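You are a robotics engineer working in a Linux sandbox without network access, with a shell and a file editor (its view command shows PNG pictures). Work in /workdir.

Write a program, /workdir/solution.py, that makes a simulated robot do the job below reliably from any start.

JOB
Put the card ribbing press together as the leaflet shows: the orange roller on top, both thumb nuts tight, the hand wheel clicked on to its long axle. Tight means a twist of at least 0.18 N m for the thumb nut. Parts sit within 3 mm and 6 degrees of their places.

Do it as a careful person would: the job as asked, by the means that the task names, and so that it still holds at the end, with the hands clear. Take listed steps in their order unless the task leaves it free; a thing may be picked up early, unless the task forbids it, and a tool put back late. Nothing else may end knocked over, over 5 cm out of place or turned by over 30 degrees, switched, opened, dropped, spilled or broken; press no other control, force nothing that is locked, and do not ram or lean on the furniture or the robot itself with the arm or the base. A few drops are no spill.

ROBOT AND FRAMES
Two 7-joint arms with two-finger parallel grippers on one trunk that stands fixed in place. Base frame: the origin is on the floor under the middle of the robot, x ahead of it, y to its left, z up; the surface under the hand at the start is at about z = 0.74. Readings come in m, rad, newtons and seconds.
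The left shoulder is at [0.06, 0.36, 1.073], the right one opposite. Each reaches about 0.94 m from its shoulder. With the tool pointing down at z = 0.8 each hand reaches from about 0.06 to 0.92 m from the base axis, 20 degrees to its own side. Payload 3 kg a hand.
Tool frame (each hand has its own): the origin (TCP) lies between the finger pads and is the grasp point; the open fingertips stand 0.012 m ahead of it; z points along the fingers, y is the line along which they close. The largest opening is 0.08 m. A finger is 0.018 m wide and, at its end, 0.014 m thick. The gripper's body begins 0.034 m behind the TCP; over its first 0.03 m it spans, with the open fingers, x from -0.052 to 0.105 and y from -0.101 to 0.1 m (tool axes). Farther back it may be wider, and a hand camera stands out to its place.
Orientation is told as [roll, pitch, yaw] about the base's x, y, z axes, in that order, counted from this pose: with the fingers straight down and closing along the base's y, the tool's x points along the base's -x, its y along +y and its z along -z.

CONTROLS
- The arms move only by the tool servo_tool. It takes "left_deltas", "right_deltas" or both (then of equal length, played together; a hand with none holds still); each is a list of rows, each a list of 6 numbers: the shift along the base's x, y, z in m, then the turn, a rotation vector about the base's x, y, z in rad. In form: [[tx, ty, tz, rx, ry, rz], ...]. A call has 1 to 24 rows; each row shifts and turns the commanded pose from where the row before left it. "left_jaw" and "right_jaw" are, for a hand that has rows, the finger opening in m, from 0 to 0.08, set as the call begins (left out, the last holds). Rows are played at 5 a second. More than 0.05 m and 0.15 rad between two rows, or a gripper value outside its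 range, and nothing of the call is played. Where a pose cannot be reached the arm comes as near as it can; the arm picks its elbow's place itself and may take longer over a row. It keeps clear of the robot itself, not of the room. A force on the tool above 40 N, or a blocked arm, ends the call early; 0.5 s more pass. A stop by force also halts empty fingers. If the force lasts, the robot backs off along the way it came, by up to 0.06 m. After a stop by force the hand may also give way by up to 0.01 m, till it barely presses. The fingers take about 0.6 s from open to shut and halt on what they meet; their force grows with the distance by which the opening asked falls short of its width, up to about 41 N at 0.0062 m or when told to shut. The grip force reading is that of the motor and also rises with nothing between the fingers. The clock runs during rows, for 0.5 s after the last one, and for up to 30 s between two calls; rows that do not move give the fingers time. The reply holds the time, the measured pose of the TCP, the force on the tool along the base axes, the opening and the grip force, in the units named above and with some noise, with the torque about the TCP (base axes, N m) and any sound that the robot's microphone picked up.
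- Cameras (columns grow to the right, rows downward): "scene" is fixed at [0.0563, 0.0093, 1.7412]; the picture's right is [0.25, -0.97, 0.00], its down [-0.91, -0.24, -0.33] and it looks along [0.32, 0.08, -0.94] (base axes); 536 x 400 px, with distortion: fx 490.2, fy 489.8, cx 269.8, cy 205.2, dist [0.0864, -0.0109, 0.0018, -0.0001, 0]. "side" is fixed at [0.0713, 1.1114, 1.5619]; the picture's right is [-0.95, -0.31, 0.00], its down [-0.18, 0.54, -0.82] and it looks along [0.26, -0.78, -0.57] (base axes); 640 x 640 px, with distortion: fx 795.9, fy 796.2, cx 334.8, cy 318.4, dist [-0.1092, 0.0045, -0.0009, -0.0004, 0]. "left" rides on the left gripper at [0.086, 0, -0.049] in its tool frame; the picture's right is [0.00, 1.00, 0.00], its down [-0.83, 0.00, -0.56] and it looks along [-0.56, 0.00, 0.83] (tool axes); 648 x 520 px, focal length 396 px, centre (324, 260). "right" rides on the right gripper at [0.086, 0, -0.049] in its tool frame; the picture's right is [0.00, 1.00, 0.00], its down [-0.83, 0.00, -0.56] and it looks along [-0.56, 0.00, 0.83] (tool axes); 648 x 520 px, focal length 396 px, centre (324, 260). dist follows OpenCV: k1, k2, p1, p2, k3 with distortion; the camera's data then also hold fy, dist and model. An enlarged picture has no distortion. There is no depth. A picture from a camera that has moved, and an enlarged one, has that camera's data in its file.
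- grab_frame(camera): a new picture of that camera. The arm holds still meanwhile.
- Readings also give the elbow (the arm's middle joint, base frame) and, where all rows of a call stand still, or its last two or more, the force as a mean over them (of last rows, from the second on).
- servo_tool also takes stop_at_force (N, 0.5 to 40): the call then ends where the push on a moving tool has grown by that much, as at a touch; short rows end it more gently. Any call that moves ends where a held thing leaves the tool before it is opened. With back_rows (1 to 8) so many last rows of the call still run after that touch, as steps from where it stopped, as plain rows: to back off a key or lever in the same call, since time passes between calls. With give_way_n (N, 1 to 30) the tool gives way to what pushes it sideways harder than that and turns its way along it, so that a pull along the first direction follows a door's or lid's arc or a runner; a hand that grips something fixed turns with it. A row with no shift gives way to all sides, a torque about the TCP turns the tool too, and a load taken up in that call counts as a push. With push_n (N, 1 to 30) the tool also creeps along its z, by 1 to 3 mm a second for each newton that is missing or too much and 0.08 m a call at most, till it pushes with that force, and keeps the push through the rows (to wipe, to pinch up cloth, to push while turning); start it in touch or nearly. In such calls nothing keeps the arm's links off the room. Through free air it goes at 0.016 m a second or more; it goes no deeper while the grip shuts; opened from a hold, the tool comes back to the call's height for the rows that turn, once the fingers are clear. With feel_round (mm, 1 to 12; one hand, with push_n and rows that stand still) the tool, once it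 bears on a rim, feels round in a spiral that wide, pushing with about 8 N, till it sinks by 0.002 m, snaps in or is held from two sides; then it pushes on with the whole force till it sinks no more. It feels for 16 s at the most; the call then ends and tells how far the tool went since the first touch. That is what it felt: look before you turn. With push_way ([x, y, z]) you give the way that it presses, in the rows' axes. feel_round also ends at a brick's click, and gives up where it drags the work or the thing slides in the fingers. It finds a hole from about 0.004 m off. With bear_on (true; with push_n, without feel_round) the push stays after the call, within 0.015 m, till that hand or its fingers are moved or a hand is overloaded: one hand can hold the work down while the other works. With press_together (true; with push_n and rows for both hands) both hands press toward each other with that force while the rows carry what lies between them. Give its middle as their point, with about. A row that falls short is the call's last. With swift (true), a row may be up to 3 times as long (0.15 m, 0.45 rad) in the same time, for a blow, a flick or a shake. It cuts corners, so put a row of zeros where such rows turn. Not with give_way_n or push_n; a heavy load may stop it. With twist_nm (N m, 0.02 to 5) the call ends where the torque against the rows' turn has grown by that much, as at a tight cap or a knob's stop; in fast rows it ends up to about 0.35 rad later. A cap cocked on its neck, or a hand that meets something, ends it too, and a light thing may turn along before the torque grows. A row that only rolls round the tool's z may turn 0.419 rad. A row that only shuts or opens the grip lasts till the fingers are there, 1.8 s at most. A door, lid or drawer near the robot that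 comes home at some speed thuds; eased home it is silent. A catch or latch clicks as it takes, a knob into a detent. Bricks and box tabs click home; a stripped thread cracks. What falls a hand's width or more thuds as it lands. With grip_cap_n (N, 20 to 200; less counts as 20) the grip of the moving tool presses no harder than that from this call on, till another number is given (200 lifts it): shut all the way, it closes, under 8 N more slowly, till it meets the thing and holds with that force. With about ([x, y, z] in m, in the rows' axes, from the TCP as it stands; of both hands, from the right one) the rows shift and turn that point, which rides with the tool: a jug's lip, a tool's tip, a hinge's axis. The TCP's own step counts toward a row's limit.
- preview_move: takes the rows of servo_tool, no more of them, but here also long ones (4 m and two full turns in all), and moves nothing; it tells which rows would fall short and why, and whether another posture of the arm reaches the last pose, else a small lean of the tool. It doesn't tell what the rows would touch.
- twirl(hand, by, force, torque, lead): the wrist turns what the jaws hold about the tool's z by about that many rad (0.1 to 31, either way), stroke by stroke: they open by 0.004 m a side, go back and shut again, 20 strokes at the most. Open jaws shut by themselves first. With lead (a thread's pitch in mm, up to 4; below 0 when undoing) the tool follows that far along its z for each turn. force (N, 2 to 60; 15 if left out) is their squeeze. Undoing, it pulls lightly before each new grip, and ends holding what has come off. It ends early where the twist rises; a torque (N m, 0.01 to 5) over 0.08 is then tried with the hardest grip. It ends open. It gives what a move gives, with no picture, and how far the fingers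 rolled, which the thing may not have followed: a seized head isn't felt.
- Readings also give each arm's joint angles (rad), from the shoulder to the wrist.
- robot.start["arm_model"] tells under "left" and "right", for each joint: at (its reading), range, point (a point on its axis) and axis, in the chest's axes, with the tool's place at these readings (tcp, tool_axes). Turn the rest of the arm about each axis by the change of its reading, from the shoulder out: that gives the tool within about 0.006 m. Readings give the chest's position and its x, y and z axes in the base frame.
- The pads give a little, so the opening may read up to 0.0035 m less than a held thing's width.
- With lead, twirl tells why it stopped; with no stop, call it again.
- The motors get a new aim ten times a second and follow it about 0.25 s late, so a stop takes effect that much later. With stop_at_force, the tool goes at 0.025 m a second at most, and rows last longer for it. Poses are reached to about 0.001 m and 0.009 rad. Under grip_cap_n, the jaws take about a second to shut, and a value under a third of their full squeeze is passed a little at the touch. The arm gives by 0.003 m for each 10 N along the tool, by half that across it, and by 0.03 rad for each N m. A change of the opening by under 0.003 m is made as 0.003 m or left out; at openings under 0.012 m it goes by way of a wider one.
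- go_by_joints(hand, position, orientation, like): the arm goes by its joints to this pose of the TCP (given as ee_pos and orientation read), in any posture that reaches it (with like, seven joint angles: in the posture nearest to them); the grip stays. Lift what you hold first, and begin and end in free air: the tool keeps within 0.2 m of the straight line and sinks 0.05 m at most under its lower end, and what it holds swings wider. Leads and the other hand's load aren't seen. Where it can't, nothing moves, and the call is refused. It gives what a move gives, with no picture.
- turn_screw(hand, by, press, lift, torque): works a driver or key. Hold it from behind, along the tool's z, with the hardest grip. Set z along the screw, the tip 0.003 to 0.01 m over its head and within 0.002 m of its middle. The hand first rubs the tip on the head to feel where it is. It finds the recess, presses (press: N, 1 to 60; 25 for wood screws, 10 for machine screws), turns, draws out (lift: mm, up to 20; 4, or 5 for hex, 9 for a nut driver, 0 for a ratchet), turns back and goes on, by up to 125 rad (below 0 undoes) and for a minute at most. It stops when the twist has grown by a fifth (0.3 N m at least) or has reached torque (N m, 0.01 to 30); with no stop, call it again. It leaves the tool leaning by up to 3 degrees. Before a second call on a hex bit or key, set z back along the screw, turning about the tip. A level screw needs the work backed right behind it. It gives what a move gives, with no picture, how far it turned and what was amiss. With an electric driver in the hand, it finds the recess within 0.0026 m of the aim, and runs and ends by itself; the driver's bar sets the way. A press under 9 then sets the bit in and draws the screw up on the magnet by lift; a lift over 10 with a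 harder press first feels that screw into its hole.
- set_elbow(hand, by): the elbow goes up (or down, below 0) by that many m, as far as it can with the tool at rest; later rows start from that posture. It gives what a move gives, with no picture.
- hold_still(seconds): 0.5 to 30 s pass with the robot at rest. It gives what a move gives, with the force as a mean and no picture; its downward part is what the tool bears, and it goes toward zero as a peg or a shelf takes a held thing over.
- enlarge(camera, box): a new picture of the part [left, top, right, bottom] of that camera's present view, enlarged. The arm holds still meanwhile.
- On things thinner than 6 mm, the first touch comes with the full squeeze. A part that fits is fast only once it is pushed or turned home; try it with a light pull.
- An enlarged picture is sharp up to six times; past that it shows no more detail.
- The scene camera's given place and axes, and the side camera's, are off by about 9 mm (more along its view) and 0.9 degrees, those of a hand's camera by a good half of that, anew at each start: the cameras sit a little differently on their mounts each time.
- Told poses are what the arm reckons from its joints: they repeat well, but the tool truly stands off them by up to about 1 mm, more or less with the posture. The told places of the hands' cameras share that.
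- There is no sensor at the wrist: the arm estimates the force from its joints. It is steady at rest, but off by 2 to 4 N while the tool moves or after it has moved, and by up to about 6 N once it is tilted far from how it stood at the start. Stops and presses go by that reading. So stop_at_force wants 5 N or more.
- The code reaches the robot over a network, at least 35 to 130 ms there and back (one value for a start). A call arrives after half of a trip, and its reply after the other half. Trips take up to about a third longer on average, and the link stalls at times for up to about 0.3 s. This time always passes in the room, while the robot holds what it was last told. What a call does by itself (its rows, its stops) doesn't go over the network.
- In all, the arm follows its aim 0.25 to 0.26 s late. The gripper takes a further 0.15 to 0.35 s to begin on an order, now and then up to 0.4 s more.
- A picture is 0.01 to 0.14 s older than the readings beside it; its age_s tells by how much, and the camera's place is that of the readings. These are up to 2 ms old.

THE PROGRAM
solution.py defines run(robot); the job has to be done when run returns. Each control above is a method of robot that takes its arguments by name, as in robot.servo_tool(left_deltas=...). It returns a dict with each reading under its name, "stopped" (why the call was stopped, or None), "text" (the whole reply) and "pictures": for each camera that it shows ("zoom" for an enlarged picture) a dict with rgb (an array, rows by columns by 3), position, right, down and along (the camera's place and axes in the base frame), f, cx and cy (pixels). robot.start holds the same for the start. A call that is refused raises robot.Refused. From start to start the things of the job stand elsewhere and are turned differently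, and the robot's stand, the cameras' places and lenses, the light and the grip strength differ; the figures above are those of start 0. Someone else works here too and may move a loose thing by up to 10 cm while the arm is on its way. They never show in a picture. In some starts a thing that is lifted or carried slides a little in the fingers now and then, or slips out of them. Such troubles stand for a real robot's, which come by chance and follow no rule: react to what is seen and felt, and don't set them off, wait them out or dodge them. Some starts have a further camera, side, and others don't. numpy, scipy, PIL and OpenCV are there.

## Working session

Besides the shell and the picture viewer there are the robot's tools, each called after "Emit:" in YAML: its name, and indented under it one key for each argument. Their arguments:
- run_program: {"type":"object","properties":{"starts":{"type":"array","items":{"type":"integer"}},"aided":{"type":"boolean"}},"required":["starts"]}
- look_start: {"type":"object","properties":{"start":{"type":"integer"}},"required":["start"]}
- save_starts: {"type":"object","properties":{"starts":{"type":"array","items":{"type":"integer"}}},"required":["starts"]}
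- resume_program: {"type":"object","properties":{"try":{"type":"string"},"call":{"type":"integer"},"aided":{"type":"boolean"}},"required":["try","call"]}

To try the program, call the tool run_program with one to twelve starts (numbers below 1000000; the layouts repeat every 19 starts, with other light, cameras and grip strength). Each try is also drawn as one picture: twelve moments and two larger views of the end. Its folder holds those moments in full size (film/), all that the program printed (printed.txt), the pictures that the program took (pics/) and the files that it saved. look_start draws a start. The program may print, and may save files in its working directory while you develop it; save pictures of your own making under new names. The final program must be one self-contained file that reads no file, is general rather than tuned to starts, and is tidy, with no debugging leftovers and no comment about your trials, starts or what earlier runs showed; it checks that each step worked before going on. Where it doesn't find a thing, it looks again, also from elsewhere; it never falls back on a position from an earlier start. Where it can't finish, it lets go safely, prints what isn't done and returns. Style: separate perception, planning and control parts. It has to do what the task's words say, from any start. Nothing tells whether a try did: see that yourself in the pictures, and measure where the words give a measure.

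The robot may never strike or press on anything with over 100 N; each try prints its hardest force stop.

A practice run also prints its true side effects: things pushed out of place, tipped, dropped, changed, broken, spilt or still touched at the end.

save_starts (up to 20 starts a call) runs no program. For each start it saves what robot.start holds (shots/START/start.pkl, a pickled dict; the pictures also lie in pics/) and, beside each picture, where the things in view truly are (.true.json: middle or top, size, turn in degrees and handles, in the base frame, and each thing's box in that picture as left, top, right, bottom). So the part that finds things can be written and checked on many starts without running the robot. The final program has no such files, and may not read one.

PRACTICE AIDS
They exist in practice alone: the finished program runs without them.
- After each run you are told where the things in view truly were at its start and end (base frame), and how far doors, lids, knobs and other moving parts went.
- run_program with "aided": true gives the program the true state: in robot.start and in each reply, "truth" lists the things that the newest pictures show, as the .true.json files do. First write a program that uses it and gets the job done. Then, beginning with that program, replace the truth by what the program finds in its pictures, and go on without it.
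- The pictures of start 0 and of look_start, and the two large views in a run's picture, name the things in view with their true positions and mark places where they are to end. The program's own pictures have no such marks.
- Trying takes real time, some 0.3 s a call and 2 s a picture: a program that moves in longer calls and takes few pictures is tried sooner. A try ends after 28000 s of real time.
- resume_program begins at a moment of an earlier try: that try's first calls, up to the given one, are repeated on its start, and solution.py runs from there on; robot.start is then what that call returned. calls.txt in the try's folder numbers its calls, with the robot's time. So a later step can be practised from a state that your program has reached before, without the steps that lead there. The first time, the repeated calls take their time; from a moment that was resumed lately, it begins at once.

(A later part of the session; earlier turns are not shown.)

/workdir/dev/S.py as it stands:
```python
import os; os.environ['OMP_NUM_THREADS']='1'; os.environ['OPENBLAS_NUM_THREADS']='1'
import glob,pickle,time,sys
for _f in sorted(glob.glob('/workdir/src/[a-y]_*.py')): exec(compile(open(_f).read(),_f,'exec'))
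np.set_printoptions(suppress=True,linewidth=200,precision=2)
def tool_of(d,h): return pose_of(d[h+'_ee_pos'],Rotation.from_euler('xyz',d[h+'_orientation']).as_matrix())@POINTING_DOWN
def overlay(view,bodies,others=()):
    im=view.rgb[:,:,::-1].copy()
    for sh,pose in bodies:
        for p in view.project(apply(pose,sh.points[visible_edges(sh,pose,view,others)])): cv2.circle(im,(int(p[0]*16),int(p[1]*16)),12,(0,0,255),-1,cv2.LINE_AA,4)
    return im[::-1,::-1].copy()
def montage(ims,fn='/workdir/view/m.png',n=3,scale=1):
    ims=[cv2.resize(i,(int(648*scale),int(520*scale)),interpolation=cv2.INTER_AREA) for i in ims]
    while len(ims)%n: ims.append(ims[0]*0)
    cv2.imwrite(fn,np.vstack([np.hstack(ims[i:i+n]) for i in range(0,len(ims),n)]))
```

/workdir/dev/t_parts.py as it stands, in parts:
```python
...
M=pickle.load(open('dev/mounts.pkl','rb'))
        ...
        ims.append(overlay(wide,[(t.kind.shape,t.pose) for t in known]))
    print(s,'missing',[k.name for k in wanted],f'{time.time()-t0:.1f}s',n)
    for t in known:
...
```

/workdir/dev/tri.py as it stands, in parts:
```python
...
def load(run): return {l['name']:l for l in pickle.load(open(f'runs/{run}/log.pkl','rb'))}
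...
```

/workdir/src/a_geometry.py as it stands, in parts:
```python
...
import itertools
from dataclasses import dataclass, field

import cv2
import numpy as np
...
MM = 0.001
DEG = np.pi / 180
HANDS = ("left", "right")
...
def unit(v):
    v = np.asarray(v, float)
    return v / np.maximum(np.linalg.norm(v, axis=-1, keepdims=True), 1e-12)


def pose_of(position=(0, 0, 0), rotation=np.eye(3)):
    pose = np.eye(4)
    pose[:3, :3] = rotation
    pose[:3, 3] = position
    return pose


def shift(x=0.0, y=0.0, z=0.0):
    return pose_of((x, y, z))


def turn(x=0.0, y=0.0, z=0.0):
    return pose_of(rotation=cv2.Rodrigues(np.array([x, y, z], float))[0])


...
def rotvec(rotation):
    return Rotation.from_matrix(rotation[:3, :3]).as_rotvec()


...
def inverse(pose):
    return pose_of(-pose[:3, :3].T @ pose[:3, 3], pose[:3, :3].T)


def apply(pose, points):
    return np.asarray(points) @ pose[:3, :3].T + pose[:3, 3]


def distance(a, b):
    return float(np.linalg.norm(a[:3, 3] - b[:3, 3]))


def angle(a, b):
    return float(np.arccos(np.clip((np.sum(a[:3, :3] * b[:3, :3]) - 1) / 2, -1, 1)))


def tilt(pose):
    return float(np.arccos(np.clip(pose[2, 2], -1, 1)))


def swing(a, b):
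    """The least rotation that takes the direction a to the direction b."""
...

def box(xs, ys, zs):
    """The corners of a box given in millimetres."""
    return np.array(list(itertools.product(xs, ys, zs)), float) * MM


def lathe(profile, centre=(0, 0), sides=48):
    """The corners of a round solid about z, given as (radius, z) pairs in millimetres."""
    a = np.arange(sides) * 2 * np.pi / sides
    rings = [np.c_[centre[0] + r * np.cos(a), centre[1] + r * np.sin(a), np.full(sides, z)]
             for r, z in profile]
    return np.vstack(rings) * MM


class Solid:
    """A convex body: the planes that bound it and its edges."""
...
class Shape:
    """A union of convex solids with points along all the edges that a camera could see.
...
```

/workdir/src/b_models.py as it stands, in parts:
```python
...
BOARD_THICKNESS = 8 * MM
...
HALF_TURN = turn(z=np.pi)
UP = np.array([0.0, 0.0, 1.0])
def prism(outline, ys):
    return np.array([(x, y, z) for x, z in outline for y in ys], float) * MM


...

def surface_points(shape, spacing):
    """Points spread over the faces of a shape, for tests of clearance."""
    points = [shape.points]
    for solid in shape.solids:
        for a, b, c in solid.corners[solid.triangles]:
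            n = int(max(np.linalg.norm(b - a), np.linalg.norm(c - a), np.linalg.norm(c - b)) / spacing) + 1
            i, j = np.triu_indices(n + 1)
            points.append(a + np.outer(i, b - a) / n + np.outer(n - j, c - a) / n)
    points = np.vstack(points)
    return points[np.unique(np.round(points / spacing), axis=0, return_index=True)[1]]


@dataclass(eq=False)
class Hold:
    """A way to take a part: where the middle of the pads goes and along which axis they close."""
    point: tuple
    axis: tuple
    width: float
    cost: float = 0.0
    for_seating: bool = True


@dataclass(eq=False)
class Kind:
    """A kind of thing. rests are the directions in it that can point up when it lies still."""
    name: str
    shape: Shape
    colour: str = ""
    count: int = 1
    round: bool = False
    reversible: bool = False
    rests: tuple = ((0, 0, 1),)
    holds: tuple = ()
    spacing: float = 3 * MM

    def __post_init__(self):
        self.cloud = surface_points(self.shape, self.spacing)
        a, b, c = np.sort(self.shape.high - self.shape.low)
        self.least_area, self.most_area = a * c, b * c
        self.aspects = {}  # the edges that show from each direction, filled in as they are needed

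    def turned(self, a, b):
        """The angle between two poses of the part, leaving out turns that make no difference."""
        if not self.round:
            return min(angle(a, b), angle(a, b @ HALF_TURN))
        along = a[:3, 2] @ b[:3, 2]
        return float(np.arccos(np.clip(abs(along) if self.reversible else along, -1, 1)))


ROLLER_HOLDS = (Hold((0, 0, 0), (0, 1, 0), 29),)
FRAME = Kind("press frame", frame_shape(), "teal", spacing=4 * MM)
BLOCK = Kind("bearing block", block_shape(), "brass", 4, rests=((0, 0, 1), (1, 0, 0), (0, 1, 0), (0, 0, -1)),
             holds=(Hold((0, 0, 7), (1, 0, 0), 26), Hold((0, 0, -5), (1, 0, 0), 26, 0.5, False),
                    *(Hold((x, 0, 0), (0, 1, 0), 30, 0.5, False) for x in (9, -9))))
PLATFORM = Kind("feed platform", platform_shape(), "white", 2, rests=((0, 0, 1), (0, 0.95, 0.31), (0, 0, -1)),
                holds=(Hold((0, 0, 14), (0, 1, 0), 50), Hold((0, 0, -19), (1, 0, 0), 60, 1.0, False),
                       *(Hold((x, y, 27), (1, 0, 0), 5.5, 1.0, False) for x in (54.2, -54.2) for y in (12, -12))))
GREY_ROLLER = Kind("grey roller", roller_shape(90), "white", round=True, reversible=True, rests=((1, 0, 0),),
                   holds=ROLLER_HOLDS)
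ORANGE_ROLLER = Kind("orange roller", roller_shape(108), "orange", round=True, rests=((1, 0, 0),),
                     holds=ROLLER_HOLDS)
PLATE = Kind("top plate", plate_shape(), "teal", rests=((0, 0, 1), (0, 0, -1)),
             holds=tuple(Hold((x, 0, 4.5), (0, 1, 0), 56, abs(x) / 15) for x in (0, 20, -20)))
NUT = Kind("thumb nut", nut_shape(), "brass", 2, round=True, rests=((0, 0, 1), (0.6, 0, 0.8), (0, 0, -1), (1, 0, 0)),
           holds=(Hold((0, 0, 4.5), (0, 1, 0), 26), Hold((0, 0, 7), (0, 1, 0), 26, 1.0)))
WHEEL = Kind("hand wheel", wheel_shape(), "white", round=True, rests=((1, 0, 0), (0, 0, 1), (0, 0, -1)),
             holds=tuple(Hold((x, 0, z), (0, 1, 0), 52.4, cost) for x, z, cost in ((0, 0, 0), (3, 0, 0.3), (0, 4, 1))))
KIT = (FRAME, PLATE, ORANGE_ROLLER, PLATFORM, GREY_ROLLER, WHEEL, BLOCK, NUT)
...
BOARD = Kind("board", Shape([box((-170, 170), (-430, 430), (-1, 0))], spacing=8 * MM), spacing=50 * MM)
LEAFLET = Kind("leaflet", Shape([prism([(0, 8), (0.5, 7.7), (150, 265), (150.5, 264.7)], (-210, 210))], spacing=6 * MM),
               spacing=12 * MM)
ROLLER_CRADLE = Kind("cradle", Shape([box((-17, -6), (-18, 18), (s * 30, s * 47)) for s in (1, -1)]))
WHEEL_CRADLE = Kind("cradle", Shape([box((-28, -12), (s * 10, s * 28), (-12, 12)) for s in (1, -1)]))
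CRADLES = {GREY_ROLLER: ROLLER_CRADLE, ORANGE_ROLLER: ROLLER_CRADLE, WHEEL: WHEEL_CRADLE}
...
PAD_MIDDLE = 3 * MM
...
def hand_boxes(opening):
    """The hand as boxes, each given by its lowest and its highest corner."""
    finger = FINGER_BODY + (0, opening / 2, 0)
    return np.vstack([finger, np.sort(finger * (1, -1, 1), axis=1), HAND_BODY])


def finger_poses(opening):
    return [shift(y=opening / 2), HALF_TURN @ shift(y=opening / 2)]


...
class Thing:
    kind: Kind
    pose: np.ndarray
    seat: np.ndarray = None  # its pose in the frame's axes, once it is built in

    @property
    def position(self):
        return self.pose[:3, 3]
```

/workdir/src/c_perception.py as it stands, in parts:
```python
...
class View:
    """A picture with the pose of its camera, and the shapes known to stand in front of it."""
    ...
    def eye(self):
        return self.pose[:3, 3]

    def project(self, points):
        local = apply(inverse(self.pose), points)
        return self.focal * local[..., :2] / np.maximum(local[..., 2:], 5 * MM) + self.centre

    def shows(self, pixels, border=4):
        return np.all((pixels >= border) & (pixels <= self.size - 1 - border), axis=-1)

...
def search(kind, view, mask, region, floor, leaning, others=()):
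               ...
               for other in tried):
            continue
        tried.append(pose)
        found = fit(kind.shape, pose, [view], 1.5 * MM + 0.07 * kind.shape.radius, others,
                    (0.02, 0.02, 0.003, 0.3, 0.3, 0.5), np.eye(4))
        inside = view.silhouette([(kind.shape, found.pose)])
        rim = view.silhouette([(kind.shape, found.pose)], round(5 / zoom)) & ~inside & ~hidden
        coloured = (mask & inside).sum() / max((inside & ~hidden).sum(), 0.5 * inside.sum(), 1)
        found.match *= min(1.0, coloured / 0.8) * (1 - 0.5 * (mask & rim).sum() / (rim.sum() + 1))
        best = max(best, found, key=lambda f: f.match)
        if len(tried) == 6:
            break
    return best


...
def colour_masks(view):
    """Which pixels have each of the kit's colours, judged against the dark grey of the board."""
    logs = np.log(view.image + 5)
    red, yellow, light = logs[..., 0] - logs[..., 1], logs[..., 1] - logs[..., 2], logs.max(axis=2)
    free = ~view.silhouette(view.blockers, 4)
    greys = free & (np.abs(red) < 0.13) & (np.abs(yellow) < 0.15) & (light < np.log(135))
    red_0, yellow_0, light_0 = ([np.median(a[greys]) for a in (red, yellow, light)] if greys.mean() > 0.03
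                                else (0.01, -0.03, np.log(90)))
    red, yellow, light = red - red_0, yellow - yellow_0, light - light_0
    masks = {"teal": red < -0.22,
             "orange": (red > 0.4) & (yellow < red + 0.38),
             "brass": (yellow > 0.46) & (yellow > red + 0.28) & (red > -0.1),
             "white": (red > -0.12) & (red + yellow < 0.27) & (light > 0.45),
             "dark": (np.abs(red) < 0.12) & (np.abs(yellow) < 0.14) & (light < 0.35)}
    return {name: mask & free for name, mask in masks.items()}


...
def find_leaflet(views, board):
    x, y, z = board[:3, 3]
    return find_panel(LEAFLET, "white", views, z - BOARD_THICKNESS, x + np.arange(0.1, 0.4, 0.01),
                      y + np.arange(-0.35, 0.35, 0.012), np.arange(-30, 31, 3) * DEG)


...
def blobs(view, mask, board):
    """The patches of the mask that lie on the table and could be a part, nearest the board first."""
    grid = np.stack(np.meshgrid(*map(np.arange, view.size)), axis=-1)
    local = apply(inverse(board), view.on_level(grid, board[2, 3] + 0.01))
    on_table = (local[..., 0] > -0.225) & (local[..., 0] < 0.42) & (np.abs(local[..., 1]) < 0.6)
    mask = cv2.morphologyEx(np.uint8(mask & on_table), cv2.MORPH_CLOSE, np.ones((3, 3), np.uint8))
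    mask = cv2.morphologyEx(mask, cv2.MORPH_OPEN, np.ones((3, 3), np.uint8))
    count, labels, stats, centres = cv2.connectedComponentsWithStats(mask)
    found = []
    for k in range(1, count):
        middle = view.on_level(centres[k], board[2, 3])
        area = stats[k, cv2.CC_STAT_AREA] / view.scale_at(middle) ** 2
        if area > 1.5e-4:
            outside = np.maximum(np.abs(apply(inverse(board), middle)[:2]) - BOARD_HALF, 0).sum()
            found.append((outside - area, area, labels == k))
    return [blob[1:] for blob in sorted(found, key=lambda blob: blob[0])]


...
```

```bash
cd /workdir; python - <<'E'
import re
p='src/a_geometry.py'; s=open(p).read()
s=s.replace("from dataclasses import dataclass, field\n","from dataclasses import dataclass\nfrom functools import lru_cache\n")
s=s.replace('''def box(xs, ys, zs):''','''def raised(pose, by):
    return shift(z=by) @ pose


def blend(a, b, share):
    """The pose that lies this share of the way from a to b."""
    rotation = turn(*(share * rotvec(b @ inverse(a)))) @ a
    return pose_of(a[:3, 3] + share * (b[:3, 3] - a[:3, 3]), rotation[:3, :3])


def box(xs, ys, zs):''')
open(p,'w').write(s)

p='src/b_models.py'; s=open(p).read()
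a=s.index('def surface_points'); b=s.index('@dataclass(eq=False)\nclass Hold')
s=s[:a]+'''def surface_points(solids, spacing):
    """Points spread over the faces of solids, for tests of clearance."""
    points = []
    for solid in solids:
        for a, b, c in solid.corners[solid.triangles]:
            n = int(max(np.linalg.norm(b - a), np.linalg.norm(c - a), np.linalg.norm(c - b)) / spacing) + 1
            i, j = np.triu_indices(n + 1)
            points.append(a + np.outer(i, b - a) / n + np.outer(n - j, c - a) / n)
    points = np.vstack([solid.corners for solid in solids] + points)
    return points[np.unique(np.round(points / spacing), axis=0, return_index=True)[1]]


'''+s[b:]
s=s.replace("surface_points(self.shape, self.spacing)","surface_points(self.shape.solids, self.spacing)")
a=s.index('    def turned(self'); b=s.index('ROLLER_HOLDS =')
s=s[:a]+'''    def likes(self, pose):
        """The poses in which the part looks the same; of a round part, one has its y level."""
        if not self.round:
            return [pose, pose @ HALF_TURN]
        ends = [pose, pose @ turn(x=np.pi)] if self.reversible else [pose]
        return [end @ turn(z=np.arctan2(end[2, 1], end[2, 0]) + spin * DEG)
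                for end in ends for spin in range(0, 360, 15)]

    def nearest(self, pose, to):
        """Of the poses in which the part looks the same, the one that is turned least from another."""
        if not self.round:
            return min(self.likes(pose), key=lambda like: angle(like, to))
        axis = -pose[:3, 2] if self.reversible and pose[:3, 2] @ to[:3, 2] < 0 else pose[:3, 2]
        return pose_of(pose[:3, 3], (swing(to[:3, 2], axis) @ to)[:3, :3])

    def turned(self, a, b):
        """The angle between two poses of the part, leaving out turns that make no difference."""
        return angle(self.nearest(a, b), b)


'''+s[b:]
s=s.replace("ROLLER_HOLDS = (Hold((0, 0, 0), (0, 1, 0), 29),)","ROLLER_HOLDS = tuple(Hold((0, 0, z), (0, 1, 0), 29, abs(z) / 40) for z in (0, 10, -10))")
s=s.replace('''holds=(Hold((0, 0, 14), (0, 1, 0), 50), Hold((0, 0, -19), (1, 0, 0), 60, 1.0, False),
                       *(Hold((x, y, 27), (1, 0, 0), 5.5, 1.0, False) for x in (54.2, -54.2) for y in (12, -12))))''','''holds=(Hold((0, 0, 17), (0, 1, 0), 50), Hold((0, 0, -19), (1, 0, 0), 60, 1.0, False),
                       *(Hold((x, y, 26.5), (1, 0, 0), 5.5, 0.3) for x in (54.2, -54.2) for y in (8, -8))))''')
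s=s.replace('''LEAFLET = Kind("leaflet", Shape([prism([(0, 8), (0.5, 7.7), (150, 265), (150.5, 264.7)], (-210, 210))], spacing=6 * MM),
               spacing=12 * MM)''','''LEAFLET = Kind("leaflet", Shape([prism([(0, 8), (0.5, 7.7), (150, 265), (150.5, 264.7)], (-210, 210))], spacing=6 * MM),
               spacing=50 * MM)
LEAFLET_SPACE = Kind("space round the leaflet", Shape([box((5 * k - 8, 200), (-218, 218), (0, 17 + 8.6 * k))
                                                       for k in range(30)], spacing=1), spacing=1)''')
s=s.replace('''def finger_poses(opening):''','''@lru_cache(maxsize=None)
def hand_points(opening):
    solids = [Solid(box(*corners.T / MM)) for corners in hand_boxes(opening)]
    return np.vstack([surface_points(solids[:8], 3 * MM), surface_points(solids[8:-1], 5 * MM),
                      surface_points(solids[-1:], 15 * MM)])


def finger_poses(opening):''')
s=s.replace('''    @property
    def position(self):
        return self.pose[:3, 3]''','''    @property
    def position(self):
        return self.pose[:3, 3]

    @property
    def body(self):
        return self.kind.shape, self.pose''')
s=s.replace('''@dataclass(eq=False)
class Thing:
    kind: Kind
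    pose: np.ndarray
    seat: np.ndarray = None  # its pose in the frame's axes, once it is built in
''','''@dataclass(eq=False)
class Seat:
    """Where a part belongs, in the frame's axes."""
    kind: Kind
    pose: np.ndarray
    depth: float  # how far the part goes in after it first meets the frame
    slides: tuple = (0,)  # the heights from which it may be left to slide home, in millimetres


def pair_of_seats(kind, place, depth, slides=(0,), lying=False):
    """A seat, and its twin on the other side of the frame."""
    pose = shift(*np.multiply(place, MM)) @ turn(y=np.pi / 2 * lying)
    return [Seat(kind, side @ pose, depth * MM, slides) for side in (np.eye(4), HALF_TURN)]


LOWER_BLOCK_SEATS = pair_of_seats(BLOCK, (75, 0, 39), 66.5, (0, 26, 30, 34, 40))
GREY_ROLLER_SEATS = pair_of_seats(GREY_ROLLER, (0, 0, 42.5), 52, (0, 4, 8), lying=True)[:1]
PLATFORM_SEATS = pair_of_seats(PLATFORM, (0, 46.5, 43), 18, (0, 4, 8))
UPPER_BLOCK_SEATS = pair_of_seats(BLOCK, (75, 0, 69), 36.5, (0, 4, 10))
ORANGE_ROLLER_SEATS = pair_of_seats(ORANGE_ROLLER, (0, 0, 72.5), 22, (0, 4), lying=True)
PLATE_SEATS = pair_of_seats(PLATE, (0, 0, 92.5), 16.5)[:1]
NUT_SEATS = pair_of_seats(NUT, (75, 19.5, 107.5), 6.5)
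WHEEL_SEATS = pair_of_seats(WHEEL, (103, 0, 72.5), 16, lying=True)


@dataclass(eq=False)
class Thing:
    kind: Kind
    pose: np.ndarray
    seat: Seat = None  # once it is built in
''')
open(p,'w').write(s)

p='src/c_perception.py'; s=open(p).read()
s=s.replace('''"orange": (red > 0.4) & (yellow < red + 0.38),
             "brass": (yellow > 0.46) & (yellow > red + 0.28) & (red > -0.1),''','''"orange": (red > 0.33) & (yellow > 0.42) & (yellow < red + 0.42),
             "brass": (yellow > 0.46) & (yellow > red + 0.3) & (red > -0.1),''')
s=s.replace("(local[..., 0] > -0.225)","(local[..., 0] > -0.21)")
s=s.replace('''        found.match *= min(1.0, coloured / 0.8) * (1 - 0.5 * (mask & rim).sum() / (rim.sum() + 1))
''','''        in_view = view.shows(view.project(apply(found.pose, kind.cloud))).mean()
        found.match *= min(1.0, coloured / 0.8) * (1 - 0.5 * (mask & rim).sum() / (rim.sum() + 1)) * in_view
''')
open(p,'w').write(s)
E
cat > src/d_planning.py <<'E'


# ======================================================================================
# Planning
# ======================================================================================

STEEPEST_TOOL = 52 * DEG
FINGER_ROOM = 5 * MM
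HOVER = 0.07


class Arm:
    """The kinematics of one arm. All methods work on many poses at once."""

    EASY_POSTURE = np.array([0, 0.3, 0, 2.0, 0, 0.85, 0])

    def __init__(self, name, model, chest):
        self.name = name
        self.zero = np.array(model["at"])
        self.points = apply(chest, model["point"])
        self.axes = unit(model["axis"]) @ chest[:3, :3].T
        self.tool = chest @ pose_of(model["tcp"], Rotation.from_matrix(model["tool_axes"]).as_matrix().T)
        self.low, self.high = np.array(model["range"]).T + [[0.12], [-0.12]]
        self.low[3] = 0.7  # a straighter elbow has no reach left to give

    def forward(self, joints):
        """The tool's poses, and a point on each joint's axis with the axis."""
        moved = np.tile(np.eye(4), (len(joints), 1, 1))
        points, axes = [], []
        for point, axis, by in zip(self.points, self.axes, (joints - self.zero).T):
            points.append(moved[:, :3, :3] @ point + moved[:, :3, 3])
            axes.append(moved[:, :3, :3] @ axis)
            twist = np.zeros((4, 4))
            twist[:3, :3], twist[:3, 3] = np.cross(np.eye(3), axis), np.cross(point, axis)
            by = by[:, None, None]
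            moved = moved @ (np.eye(4) + np.sin(by) * twist + (1 - np.cos(by)) * (twist @ twist))
        return moved @ self.tool, np.stack(points, axis=1), np.stack(axes, axis=1)

    def solve(self, poses):
        """Joint angles for the poses, with the elbow near the upright plane, and which poses they reach."""
        joints = np.tile(self.EASY_POSTURE, (len(poses), 1))
        wrist = poses[:, :3, 3] - 0.2 * poses[:, :3, 2] - self.points[0]
        bearing = np.arctan2(wrist[:, 1], wrist[:, 0])
        yaw = np.arctan2(-poses[:, 0, 1] - poses[:, 1, 0], poses[:, 1, 1] - poses[:, 0, 0])
        joints[:, 0] = bearing * np.sign(self.axes[0, 2])
        joints[:, 6] = (bearing - yaw) * np.sign(self.axes[6] @ self.tool[:3, 2])
        leaning = np.array([0, 0, 4, 0, 1, 0, 0]) * 1e-5
        for damping in np.geomspace(0.03, 1e-4, 14):
            tools, points, axes = self.forward(joints)
            slopes = np.concatenate([np.cross(axes, tools[:, None, :3, 3] - points), 0.3 * axes], axis=2)
            errors = np.c_[poses[:, :3, 3] - tools[:, :3, 3],
                           0.15 * np.cross(tools[:, :3, :3], poses[:, :3, :3], axis=1).sum(axis=2)]
            steps = np.linalg.solve(slopes @ slopes.transpose(0, 2, 1) + np.diag(leaning + damping),
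                                    slopes @ errors[..., None] - (leaning * joints)[..., None])[..., 0]
            joints += steps / np.maximum(np.abs(steps).max(axis=1, keepdims=True) / 0.5, 1)
        middle = (self.low[6] + self.high[6]) / 2
        joints[:, 6] = (joints[:, 6] - middle + np.pi) % (2 * np.pi) + middle - np.pi
        return joints, np.linalg.norm(errors, axis=1) < 1.5 * MM

    def strain(self, poses):
        """How awkward each pose is for the arm: nothing when easy, infinite when out of reach."""
        joints, reached = self.solve(poses)
        spare = np.minimum(joints - self.low, self.high - joints)
        cost = np.sum(np.clip(1 - spare / 0.4, 0, 1) ** 2, axis=1) + 0.3 * joints[:, 2] ** 2 + 0.1 * joints[:, 4] ** 2
        return np.where(reached & (spare.min(axis=1) > 0), cost + 0.02 * joints[:, 6] ** 2, np.inf)

    def spine(self, pose):
        """Points along the middle of the arm, from the elbow to the flange."""
        points = self.forward(self.solve(pose[None])[0])[1][0]
        corners = [points[3], points[5], apply(pose, (0, 0, -0.24)), apply(pose, (0, 0, -0.13))]
        return np.vstack([np.linspace(a, b, 8) for a, b in zip(corners, corners[1:])])


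class Terrain:
    """How high things stand over each spot of the table."""

    CELL = 1.5 * MM
    CORNER = np.array([0.0, -0.9])

    def __init__(self, scene, without=()):
        unexplored = scene.floor + 0.04
        self.heights = np.full((800, 1200), unexplored, np.float32)
        rim = box((-200, 200), (-455, 455), (0,))
        self._paint(apply(scene.board, rim), scene.floor - BOARD_THICKNESS)
        for part in scene.parts:
            self._paint(part.position + lathe([(part.kind.shape.radius / MM + 50, 0)]), scene.floor - BOARD_THICKNESS)
        solids = [apply(thing.pose, solid.corners) for thing in scene.fixtures + scene.parts
                  if thing not in without for solid in thing.kind.shape.solids]
        for corners in sorted(solids, key=lambda corners: corners[:, 2].max()):
            self._paint(corners, corners[:, 2].max())
        self._grown = {}

    def _paint(self, corners, height):
        cells = np.round(((corners[:, :2] - self.CORNER) / self.CELL - 0.5)[:, ::-1] * 16).astype(np.int32)
        cv2.fillConvexPoly(self.heights, cv2.convexHull(cells), float(height), shift=4)

    def headroom(self, points, poses, berth=CELL):
        """For each pose, how far the points stay above all that lies within the berth of them."""
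        size = 2 * round(berth / self.CELL) + 1
        if size not in self._grown:
            self._grown[size] = cv2.dilate(self.heights, cv2.getStructuringElement(cv2.MORPH_ELLIPSE, (size, size)))
        heights, room = self._grown[size], [np.zeros(0)]
        for start in range(0, len(poses), 100):
            some = np.float32(poses[start:start + 100])
            x, y, z = (some[:, :3, :3] @ np.float32(points.T) + some[:, :3, 3:]).transpose(1, 0, 2)
            i, j = (np.clip((a - corner) / self.CELL, 0, count - 1).astype(int)
                    for a, corner, count in zip((x, y), self.CORNER, heights.shape))
            room.append((z - heights[i, j]).min(axis=1))
        return np.concatenate(room)


# ---------- Choosing a hand and a grip

@dataclass(eq=False)
class Grip:
    hold: Hold
    tool: np.ndarray  # in the part's axes

    @property
    def opening(self):
        return self.hold.width * MM + 2 * FINGER_ROOM


@dataclass
class Transfer:
    """A part's way from one pose to another in one grip."""
    cost: float
    arm: Arm = None
    part: Thing = None
    grip: Grip = None
    source: np.ndarray = None
    target: np.ndarray = None
    seat: Seat = None  # None if the part is only put down, to be taken anew
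    slide: float = 0.0


def cheapest(transfers):
    return min(transfers, key=lambda transfer: transfer.cost, default=Transfer(np.inf))


@lru_cache(maxsize=None)
def grips_of(kind, holds=None):
    """Every grip in which the hand does not run into the part itself."""
    grips = []
    for hold, side, lean in itertools.product(holds or kind.holds, (1, -1), range(0, 360, 15)):
        y = side * np.array(hold.axis, float)
        z = turn(*(lean * DEG * y))[:3, 2]
        grip = Grip(hold, pose_of(np.multiply(hold.point, MM) - PAD_MIDDLE * z, np.c_[np.cross(y, z), y, z]))
        points = apply(inverse(grip.tool), kind.cloud)[:, None]
        boxes = hand_boxes(hold.width * MM + 4 * MM)
        if not np.all((points > boxes[:, 0] - 0.3 * MM) & (points < boxes[:, 1] + 0.3 * MM), axis=2).any():
            grips.append(grip)
    return grips


def grip_costs(arm, terrain, poses, grips):
    """A table of what it costs to hold a part at each of the poses with each of the grips."""
    tools = np.array(poses)[:, None] @ np.array([grip.tool for grip in grips])
    lean = np.arccos(np.clip(-tools[..., 2, 2], -1, 1))
    costs = np.where(lean < STEEPEST_TOOL, 1.5 * lean ** 2 + 3 * tools[..., 2, 1] ** 2, np.inf)
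    openings = np.array([grip.opening for grip in grips])
    for opening in set(openings):
        for berth, cost in ((1.5 * MM, np.inf), (4.5 * MM, 0.6), (9 * MM, 0.2)):
            which = np.isfinite(costs) & (openings == opening)
            costs[which] += np.where(terrain.headroom(hand_points(opening), tools[which], berth) < MM, cost, 0)
    for height in (0, HOVER):
        which = np.isfinite(costs)
        costs[which] += arm.strain(raised(tools[which], height)) / 2
    return costs


def seat_costs(arm, terrain, frame, seat):
    """The poses at which a part may be let go over its seat, how far it then slides, and the table of costs."""
    grips = grips_of(seat.kind)
    poses, slides = zip(*[(raised(like, slide * MM), slide * MM)
                          for slide in seat.slides for like in seat.kind.likes(frame @ seat.pose)])
    costs = grip_costs(arm, terrain, poses, grips) + 3 * np.array(slides)[:, None] / seat.depth
    return poses, slides, costs + [0 if grip.hold.for_seating else np.inf for grip in grips]


def pick_costs(arm, terrain, part):
    poses, grips = part.kind.likes(part.pose), grips_of(part.kind)
    return poses, grip_costs(arm, terrain, poses, grips) + [grip.hold.cost for grip in grips]


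def plan_direct(arms, scene, parts, seats):
    """The best way to bring one of the parts to one of the seats in a single grip."""
    transfers = []
    for part in parts:
        terrain = Terrain(scene, [part])
        for arm in arms:
            sources, taking = pick_costs(arm, terrain, part)
            for seat in seats if np.isfinite(taking).any() else ():
                targets, slides, seating = seat_costs(arm, terrain, scene.frame.pose, seat)
                total = taking.min(axis=0) + seating.min(axis=0)
                g = total.argmin()
                t = seating[:, g].argmin()
                transfers.append(Transfer(total[g], arm, part, grips_of(part.kind)[g], sources[taking[:, g].argmin()],
                                          targets[t], seat, slides[t]))
    return cheapest(transfers)


def free_spots(scene, terrain, kind, count):
    """Places on the board with room for a part, roomiest and handiest for both arms first."""
    taken = np.abs(terrain.heights - scene.floor) > MM
    room = cv2.distanceTransform(np.uint8(~taken), cv2.DIST_L2, 5)[::10, ::10] * terrain.CELL
    enough = room > 0.6 * kind.shape.radius + 0.01
    places = terrain.CORNER + np.argwhere(enough) * 10 * terrain.CELL
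    merit = np.minimum(room[enough], kind.shape.radius + 0.05) - 0.15 * np.linalg.norm(places - (0.5, 0), axis=1)
    spots = []
    for place in places[np.argsort(-merit)]:
        if len(spots) < count and all(np.linalg.norm(place - spot) > 0.06 for spot in spots):
            spots.append(place)
    return spots


def resting_poses(scene, terrain, kind, rest):
    """Poses at which a part can be put down on the board with this side up."""
    upright = swing(unit(rest), UP)
    height = scene.floor - (kind.shape.corners @ upright[2, :3]).min()
    yaws = [0] if kind.round and abs(rest[2]) == 1 else range(0, 180 if abs(rest[2]) == 1 else 360, 30)
    poses = [shift(*spot, height) @ turn(z=yaw * DEG) @ upright
             for spot in free_spots(scene, terrain, kind, 6) for yaw in yaws]
    return [pose for pose, room in zip(poses, terrain.headroom(kind.cloud, poses, 9 * MM)) if room > -MM]


def plan_stopover(arms, scene, part, seats, finishing_arms):
    """The best way to put a part down so that it can go to a seat from there, or is nearer to upright."""
    kind, grips, terrain = part.kind, grips_of(part.kind), Terrain(scene, [part])
    seating = {arm: np.min([seat_costs(arm, terrain, scene.frame.pose, seat)[2].min(axis=0) for seat in seats], axis=0)
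               + [grip.hold.cost for grip in grips] for arm in finishing_arms}
    taking = {arm: pick_costs(arm, terrain, part) for arm in arms}
    for rest in kind.rests:
        transfers = []
        for pose in resting_poses(scene, terrain, kind, rest) if rest[2] >= 0 and 1 in rest else ():
            targets = kind.likes(pose)
            holding = {arm: grip_costs(arm, terrain, targets, grips) for arm in arms}
            onward = min(20, *((holding[arm].min(axis=0) + seating[arm]).min() for arm in finishing_arms))
            for arm, (sources, costs) in taking.items():
                total = costs.min(axis=0) + holding[arm].min(axis=0)
                g = total.argmin()
                transfers.append(Transfer(total[g] + onward, arm, part, grips[g], sources[costs[:, g].argmin()],
                                          targets[holding[arm][:, g].argmin()]))
        if np.isfinite(cheapest(transfers).cost):
            return cheapest(transfers)
    return Transfer(np.inf)


def plan_transfer(arms, scene, parts, seats, finishing_arms=None):
    """The next move toward filling one of the seats: straight there if that is easy, else by a stopover."""
    finishing_arms = finishing_arms or arms
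    direct = plan_direct(finishing_arms, scene, parts, seats)
    if direct.cost < 5:
        return direct
    stopover = cheapest(plan_stopover(arms, scene, part, seats, finishing_arms) for part in parts)
    return stopover if stopover.cost + 1 < direct.cost else direct


# ---------- Paths

def plan_path(arm, terrain, points, start, goal, lowest):
    """Poses from the start up, over all that stands in the way, and down to the goal.

    points are those of the hand and its load; away from the two ends, none goes below lowest.
    """
    ends = arm.solve(np.array([start, goal]))[0]
    count = int(max(distance(start, goal) / 0.02, np.abs(ends[1] - ends[0]).max() / 0.08)) + 2
    shares = np.linspace(0, 1, count)
    poses = arm.forward(ends[0] + shares[:, None] * (ends[1] - ends[0]))[0]
    first, last = inverse(poses[0]) @ start, inverse(poses[-1]) @ goal
    poses = np.array([pose @ blend(first, last, share) for pose, share in zip(poses, shares)])
    level = start[2, 3] + shares * (goal[2, 3] - start[2, 3])
    over_things = poses[:, 2, 3] - terrain.headroom(points, poses, 0.02) + 0.02
    needed = np.max([level, over_things, lowest - (poses[:, 2, :3] @ points.T).min(axis=1)], axis=0)
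    steps = np.arange(count)
    poses[:, 2, 3] = (needed - 0.012 * np.abs(steps - steps[:, None])).max(axis=1)
    return list(poses) + [goal]
E
cat >> src/c_perception.py <<'E'


# ---------- What is known of the table

class Scene:
    """The things on the table, as last seen. A part that is being carried is not among them."""

    def __init__(self, board, leaflet):
        self.board = board
        self.floor = board[2, 3]
        self.fixtures = [Thing(BOARD, board), Thing(LEAFLET_SPACE, leaflet)]
        self.parts = []

    @property
    def frame(self):
        return next((part for part in self.parts if part.kind is FRAME), None)

    @property
    def built_in(self):
        return [part for part in self.parts if part.seat]

    def loose(self, kind):
        return [part for part in self.parts if part.kind is kind and not part.seat]

    def occupant(self, seat):
        return next((part for part in self.parts if part.seat is seat), None)

    def missing(self):
        return [kind for kind in KIT for _ in range(kind.count - sum(part.kind is kind for part in self.parts))]

    def around(self, thing):
        """The bodies of the other parts that could hide some of this one."""
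        return [part.body for part in self.parts if part is not thing
                and distance(part.pose, thing.pose) < part.kind.shape.radius + thing.kind.shape.radius + 0.05]

    def move_frame(self, pose):
        moved = pose @ inverse(self.frame.pose)
        for part in self.built_in + [self.frame]:
            part.pose = moved @ part.pose

    def note_cradles(self):
        """The rollers and the wheel come in cradles, which stay where they are."""
        self.fixtures += [Thing(CRADLES[part.kind], part.kind.likes(part.pose)[0])
                          for part in self.parts if part.kind in CRADLES]
E
cat > dev/truth.py <<'E'
from S import *
import json
def kind_of(t):
    n=t['name']
    if 'roller' in n: return ORANGE_ROLLER if t['size'][2]>0.19 else GREY_ROLLER
    return {k.name:k for k in KIT}.get(n)
def arms_of(d):
    chest=pose_of(d['chest position'],np.transpose(d['chest axes']))
    return [Arm(h,d['arm_model'][h],chest) for h in HANDS]
E
cat > dev/t_plan.py <<'E'
from truth import *
d=pickle.load(open('shots/0/start.pkl','rb')); arms=arms_of(d)
SC=pickle.load(open('dev/scenes.pkl','rb'))
K={k.name:k for k in KIT}
for s in [int(a) for a in sys.argv[1:]] or SC:
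    board,leaf,parts=SC[s]
    sc=Scene(board,leaf); sc.parts=[Thing(K[n],p) for n,p in parts]; sc.note_cradles()
    print('== start',s,'frame',sc.frame.position,round(rotvec(sc.frame.pose)[2]/DEG))
    for seats,n in ((LOWER_BLOCK_SEATS,2),(GREY_ROLLER_SEATS,1),(PLATFORM_SEATS,2),(UPPER_BLOCK_SEATS,2),(ORANGE_ROLLER_SEATS,1),(PLATE_SEATS,1),(NUT_SEATS,2),(WHEEL_SEATS,1)):
        tries=0
        while n and tries<5:
            tries+=1; t=time.time()
            tr=plan_transfer(arms,sc,sc.loose(seats[0].kind),[x for x in seats if not sc.occupant(x)])
            if not np.isfinite(tr.cost): print('  NO PLAN',seats[0].kind.name); break
            a,b=tr.source@tr.grip.tool,tr.target@tr.grip.tool
            print(f'  {tr.part.kind.name:14s} {tr.cost:.1f} {tr.arm.name:5s} hold {tr.grip.hold.point} tilt {180-tilt(a)/DEG:.0f} {180-tilt(b)/DEG:.0f} slide {tr.slide*1000:.0f}', '' if tr.seat else f'STOPOVER {tr.target[:3,3]}',f'{time.time()-t:.1f}s')
            tr.part.pose=raised(tr.target,-tr.slide); tr.part.seat=tr.seat; n-=tr.seat is not None
E
python - <<'E'
s=open('/workdir/dev/t_parts.py').read()
s=s.replace("ims=[]\n","ims=[]; SC={}\n").replace("    print(s,'missing'","    tl=[t for t in th if 'leaflet' in t['name']][0]; SC[s]=(board,shift(*tl['centre'][:2],0.74)@turn(z=(tl['yaw']+90)*DEG)@shift(x=-0.098),[(t.kind.name,t.pose) for t in known])\n    print(s,'missing'")
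s+="\nif len(starts)==10: pickle.dump(SC,open('dev/scenes.pkl','wb'))\n"
open('/workdir/dev/t_parts.py','w').write(s)
E
python dev/t_parts.py; python dev/t_plan.py 5 7 12
```

```text
Traceback (most recent call last):
  File "/workdir/dev/t_parts.py", line 30, in <module>
    tl=[t for t in th if 'leaflet' in t['name']][0]; SC[s]=(board,shift(*tl['centre'][:2],0.74)@turn(z=(tl['yaw']+90)*DEG)@shift(x=-0.098),[(t.kind.name,t.pose) for t in known])
       ~~~~~~~~~~~~~~~~~~~~~~~~~~~~~~~~~~~~~~~~~^^^
IndexError: list index out of range
Traceback (most recent call last):
  File "/workdir/dev/t_plan.py", line 3, in <module>
    SC=pickle.load(open('dev/scenes.pkl','rb'))
                   ~~~~^^^^^^^^^^^^^^^^^^^^^^^
FileNotFoundError: [Errno 2] No such file or directory: 'dev/scenes.pkl'
```

```bash
cd /workdir; python - <<'E'
s=open('/workdir/dev/t_parts.py').read()
a=s.index("    tl=[t for t in th if 'leaflet'"); b=s.index("    print(s,'missing'")
s=s[:a]+"""    vs=[View(L['A_'+h]['pic'],tool_of(L['A_'+h]['read'],h)@M[s,h],[(FINGER,tool_of(L['A_'+h]['read'],h)@p) for p in finger_poses(0.08)]) for h in HANDS]
    SC[s]=(board,find_leaflet(vs,board).pose,[(t.kind.name,t.pose) for t in known])
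"""+s[b:]
open('/workdir/dev/t_parts.py','w').write(s)
E
python dev/t_parts.py; python dev/t_plan.py 5 7 12
```

```text
3 missing [] 15.5s [11, 5]
    bearing block [-0.58  0.44  1.21] 180 0
    bearing block [-3.69  0.48  5.09] 1 0
4 missing ['orange roller', 'feed platform'] 15.2s [12, 6]
5 missing [] 14.5s [11, 4]
    bearing block [0.7  1.06 5.74] 88 90
7 missing [] 11.6s [12, 5]
8 missing [] 12.6s [11, 5]
10 missing [] 13.1s [11, 5]
    thumb nut [0.48 3.57 7.87] 43 43
    bearing block [-0.55  0.36  5.03] 21 23
12 missing [] 17.5s [13, 6]
13 missing [] 11.7s [11, 4]
16 missing [] 15.1s [10, 6]
    feed platform [-3.02 -0.52  6.66] 69 72
    bearing block [-4.91 -0.02  7.37] 20 19
    thumb nut [-2.33 -0.92  0.37] 8 0
17 missing ['bearing block'] 17.1s [13, 5]
    bearing block [-5.09  0.    5.8 ] 20 20
== start 5 frame [0.56 0.06 0.75] -2
  bearing block  1.4 left  hold (0, 0, 7) tilt 12 15 slide 26  1.2s
  bearing block  2.0 right hold (0, 0, 7) tilt 15 15 slide 30  0.5s
  NO PLAN grey roller
  feed platform  0.0 right hold (0, 0, 17) tilt 1 0 slide 0  1.0s
  feed platform  0.2 right hold (0, 0, 17) tilt 3 0 slide 0  0.2s
  bearing block  0.0 right hold (0, 0, 7) tilt 0 0 slide 0  0.5s
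  bearing block  20.5 right hold (9, 0, 0) tilt 2 0 slide 0 STOPOVER [ 0.51 -0.15  0.76] 4.3s
  bearing block  20.5 right hold (9, 0, 0) tilt 0 0 slide 0 STOPOVER [ 0.51 -0.15  0.76] 4.2s
  bearing block  20.5 right hold (9, 0, 0) tilt 0 0 slide 0 STOPOVER [ 0.51 -0.15  0.76] 4.1s
  bearing block  20.5 right hold (9, 0, 0) tilt 0 0 slide 0 STOPOVER [ 0.51 -0.15  0.76] 4.1s
  orange roller  0.0 left  hold (0, 0, 0) tilt 1 0 slide 0  0.4s
  top plate      3.0 left  hold (20, 0, 4.5) tilt 30 30 slide 0  0.3s
  thumb nut      0.0 left  hold (0, 0, 4.5) tilt 1 0 slide 0  1.1s
  thumb nut      0.0 left  hold (0, 0, 4.5) tilt 4 0 slide 0  0.4s
  hand wheel     0.5 left  hold (0, 0, 0) tilt 16 15 slide 0  0.4s
== start 7 frame [ 0.73 -0.08  0.75] 83
  bearing block  1.2 right hold (0, 0, 7) tilt 0 0 slide 26  1.3s
  bearing block  1.2 right hold (0, 0, 7) tilt 0 0 slide 26  0.6s
  grey roller    1.3 left  hold (0, 0, 10) tilt 13 21 slide 4  0.4s
  feed platform  0.3 right hold (54.2, 8, 26.5) tilt 0 0 slide 0  0.4s
  feed platform  0.3 left  hold (54.2, 8, 26.5) tilt 1 0 slide 0  0.1s
  bearing block  0.0 left  hold (0, 0, 7) tilt 1 0 slide 0  0.5s
  bearing block  0.3 right hold (0, 0, 7) tilt 15 15 slide 0  0.2s
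  orange roller  0.3 right hold (0, 0, 0) tilt 1 0 slide 0  0.3s
  top plate      0.1 right hold (0, 0, 4.5) tilt 0 0 slide 0  0.1s
  thumb nut      0.0 left  hold (0, 0, 4.5) tilt 0 0 slide 0  1.0s
  thumb nut      0.0 right hold (0, 0, 4.5) tilt 0 0 slide 0  0.2s
  hand wheel     0.9 right hold (3, 0, 0) tilt 16 15 slide 0  0.3s
== start 12 frame [ 0.59 -0.22  0.75] 91
  bearing block  1.2 left  hold (0, 0, 7) tilt 0 0 slide 26  1.2s
  bearing block  1.4 right hold (0, 0, 7) tilt 5 15 slide 26  0.5s
  grey roller    0.7 right hold (0, 0, 10) tilt 14 15 slide 0  0.4s
  feed platform  0.3 right hold (54.2, -8, 26.5) tilt 1 0 slide 0  0.4s
  NO PLAN feed platform
  bearing block  0.0 left  hold (0, 0, 7) tilt 0 0 slide 0  0.5s
  bearing block  1.3 left  hold (0, 0, 7) tilt 30 30 slide 0  0.2s
  NO PLAN orange roller
  top plate      0.0 right hold (0, 0, 4.5) tilt 0 0 slide 0  0.1s
  thumb nut      0.0 left  hold (0, 0, 4.5) tilt 2 0 slide 0  1.1s
  thumb nut      0.0 right hold (0, 0, 4.5) tilt 3 0 slide 0  0.4s
  hand wheel     0.6 right hold (0, 0, 0) tilt 15 15 slide 0  0.2s
```

```bash
cd /workdir; python - <<'E'
p='src/b_models.py'; s=open(p).read()
s=s.replace("*(Hold((x, 0, 0), (0, 1, 0), 30, 0.5, False) for x in (9, -9))))","*(Hold((x, 0, z), (0, 1, 0), 30, 0.5, False) for x in (9, -9) for z in (8, -8))))")
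s=s.replace("holds=(Hold((0, 0, 4.5), (0, 1, 0), 26), Hold((0, 0, 7), (0, 1, 0), 26, 1.0)))","holds=(Hold((0, 0, 4.5), (0, 1, 0), 26),))")
s=s.replace("holds=tuple(Hold((x, 0, z), (0, 1, 0), 52.4, cost) for x, z, cost in ((0, 0, 0), (3, 0, 0.3), (0, 4, 1))))","holds=(Hold((0, 0, 0), (0, 1, 0), 52.4),))")
s=s.replace("Hold((0, 0, 17), (0, 1, 0), 50)","Hold((0, 0, 17), (0, 1, 0), 50, 0.5)")
open(p,'w').write(s)
p='src/d_planning.py'; s=open(p).read()
s=s.replace("STEEPEST_TOOL = 52 * DEG","STEEPEST_TOOL = 77 * DEG")
s=s.replace("HOVER = 0.07\n","HOVER = 0.07\nWRIST_BALL = lathe([(0, -90), (45, -80), (75, -50), (90, 0)], sides=24)\n")
s=s.replace('''    def strain(self, poses):''','''    def strain(self, poses, terrain):''')
s=s.replace('''        return np.where(reached & (spare.min(axis=1) > 0), cost + 0.02 * joints[:, 6] ** 2, np.inf)
''','''        wrists = np.tile(np.eye(4), (len(poses), 1, 1))
        wrists[:, :3, 3] = self.forward(joints)[1][:, 5]
        reached &= (spare.min(axis=1) > 0) & (terrain.headroom(WRIST_BALL, wrists, 9 * MM) > 0)
        return np.where(reached, cost + 0.02 * joints[:, 6] ** 2, np.inf)
''')
s=s.replace("arm.strain(raised(tools[which], height))","arm.strain(raised(tools[which], height), terrain)")
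s=s.replace('''    tool: np.ndarray  # in the part's axes
''','''    tool: np.ndarray  # in the part's axes
    cost: float = 0.0
''')
s=s.replace('''    for hold, side, lean in itertools.product(holds or kind.holds, (1, -1), range(0, 360, 15)):''','''    depths = ((PAD_MIDDLE, 0.0), (PAD_MIDDLE + 4 * MM, 0.9))
    for hold, side, lean, (depth, cost) in itertools.product(holds or kind.holds, (1, -1), range(0, 360, 15), depths):''')
s=s.replace('''        grip = Grip(hold, pose_of(np.multiply(hold.point, MM) - PAD_MIDDLE * z, np.c_[np.cross(y, z), y, z]))
''','''        grip = Grip(hold, pose_of(np.multiply(hold.point, MM) - depth * z, np.c_[np.cross(y, z), y, z]),
                    hold.cost + cost)
''')
s=s.replace("[grip.hold.cost for grip in grips]","[grip.cost for grip in grips]")
s=s.replace("    costs = np.where(lean < STEEPEST_TOOL, 1.5","    costs = np.where((lean < STEEPEST_TOOL) & (np.abs(tools[..., 2, 1]) < 0.55), 1.5")
open(p,'w').write(s)
E
python dev/t_plan.py | awk '/==|NO PLAN|STOP/ || $3+0>1.5'
```

```text
== start 3 frame [0.64 0.05 0.75] 73
  bearing block  22.8 left  hold (9, 0, -8) tilt 30 60 slide 0 STOPOVER [0.61 0.24 0.76] 11.1s
  bearing block  20.5 left  hold (9, 0, -8) tilt 0 0 slide 0 STOPOVER [ 0.47 -0.15  0.76] 11.5s
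  bearing block  20.5 left  hold (9, 0, 8) tilt 0 0 slide 0 STOPOVER [0.53 0.15 0.76] 11.5s
  bearing block  5.1 right hold (9, 0, 8) tilt 30 60 slide 0 STOPOVER [0.53 0.15 0.76] 5.1s
  NO PLAN top plate
== start 4 frame [ 0.6  -0.06  0.75] 87
  NO PLAN feed platform
  NO PLAN orange roller
== start 5 frame [0.56 0.06 0.75] -2
  bearing block  2.0 right hold (0, 0, 7) tilt 15 15 slide 30  1.4s
  grey roller    2.2 left  hold (0, 0, -10) tilt 15 15 slide 4  0.6s
  bearing block  20.5 right hold (9, 0, -8) tilt 2 0 slide 0 STOPOVER [ 0.51 -0.15  0.76] 11.2s
  bearing block  20.5 right hold (9, 0, 8) tilt 0 0 slide 0 STOPOVER [ 0.51 -0.09  0.76] 11.2s
  bearing block  20.5 right hold (9, 0, 8) tilt 0 0 slide 0 STOPOVER [ 0.51 -0.09  0.76] 11.1s
  bearing block  20.5 right hold (9, 0, 8) tilt 0 0 slide 0 STOPOVER [ 0.51 -0.09  0.76] 12.2s
  top plate      3.0 left  hold (20, 0, 4.5) tilt 30 30 slide 0  0.2s
== start 7 frame [ 0.73 -0.08  0.75] 83
== start 8 frame [ 0.7  -0.11  0.75] 79
== start 10 frame [0.51 0.11 0.75] 74
  bearing block  0.7 right hold (-9, 0, 8) tilt 6 15 slide 0 STOPOVER [ 0.48 -0.06  0.76] 5.8s
  top plate      4.3 left  hold (-20, 0, 4.5) tilt 45 45 slide 0  0.2s
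  thumb nut      1.6 right hold (0, 0, 4.5) tilt 13 30 slide 0  0.4s
== start 12 frame [ 0.59 -0.22  0.75] 91
  NO PLAN feed platform
== start 13 frame [ 0.63 -0.02  0.75] 8
== start 16 frame [0.59 0.07 0.75] 8
  bearing block  1.6 left  hold (0, 0, 7) tilt 1 0 slide 30  1.2s
  feed platform  2.1 left  hold (54.2, 8, 26.5) tilt 9 60 slide 0  0.3s
  NO PLAN top plate
== start 17 frame [0.55 0.06 0.75] 110
  bearing block  1.6 left  hold (0, 0, 7) tilt 8 15 slide 26  0.9s
  bearing block  0.7 right hold (9, 0, 8) tilt 7 15 slide 0 STOPOVER [0.49 0.22 0.76] 7.0s
  NO PLAN bearing block
  top plate      3.3 left  hold (20, 0, 4.5) tilt 31 30 slide 0  0.2s
```

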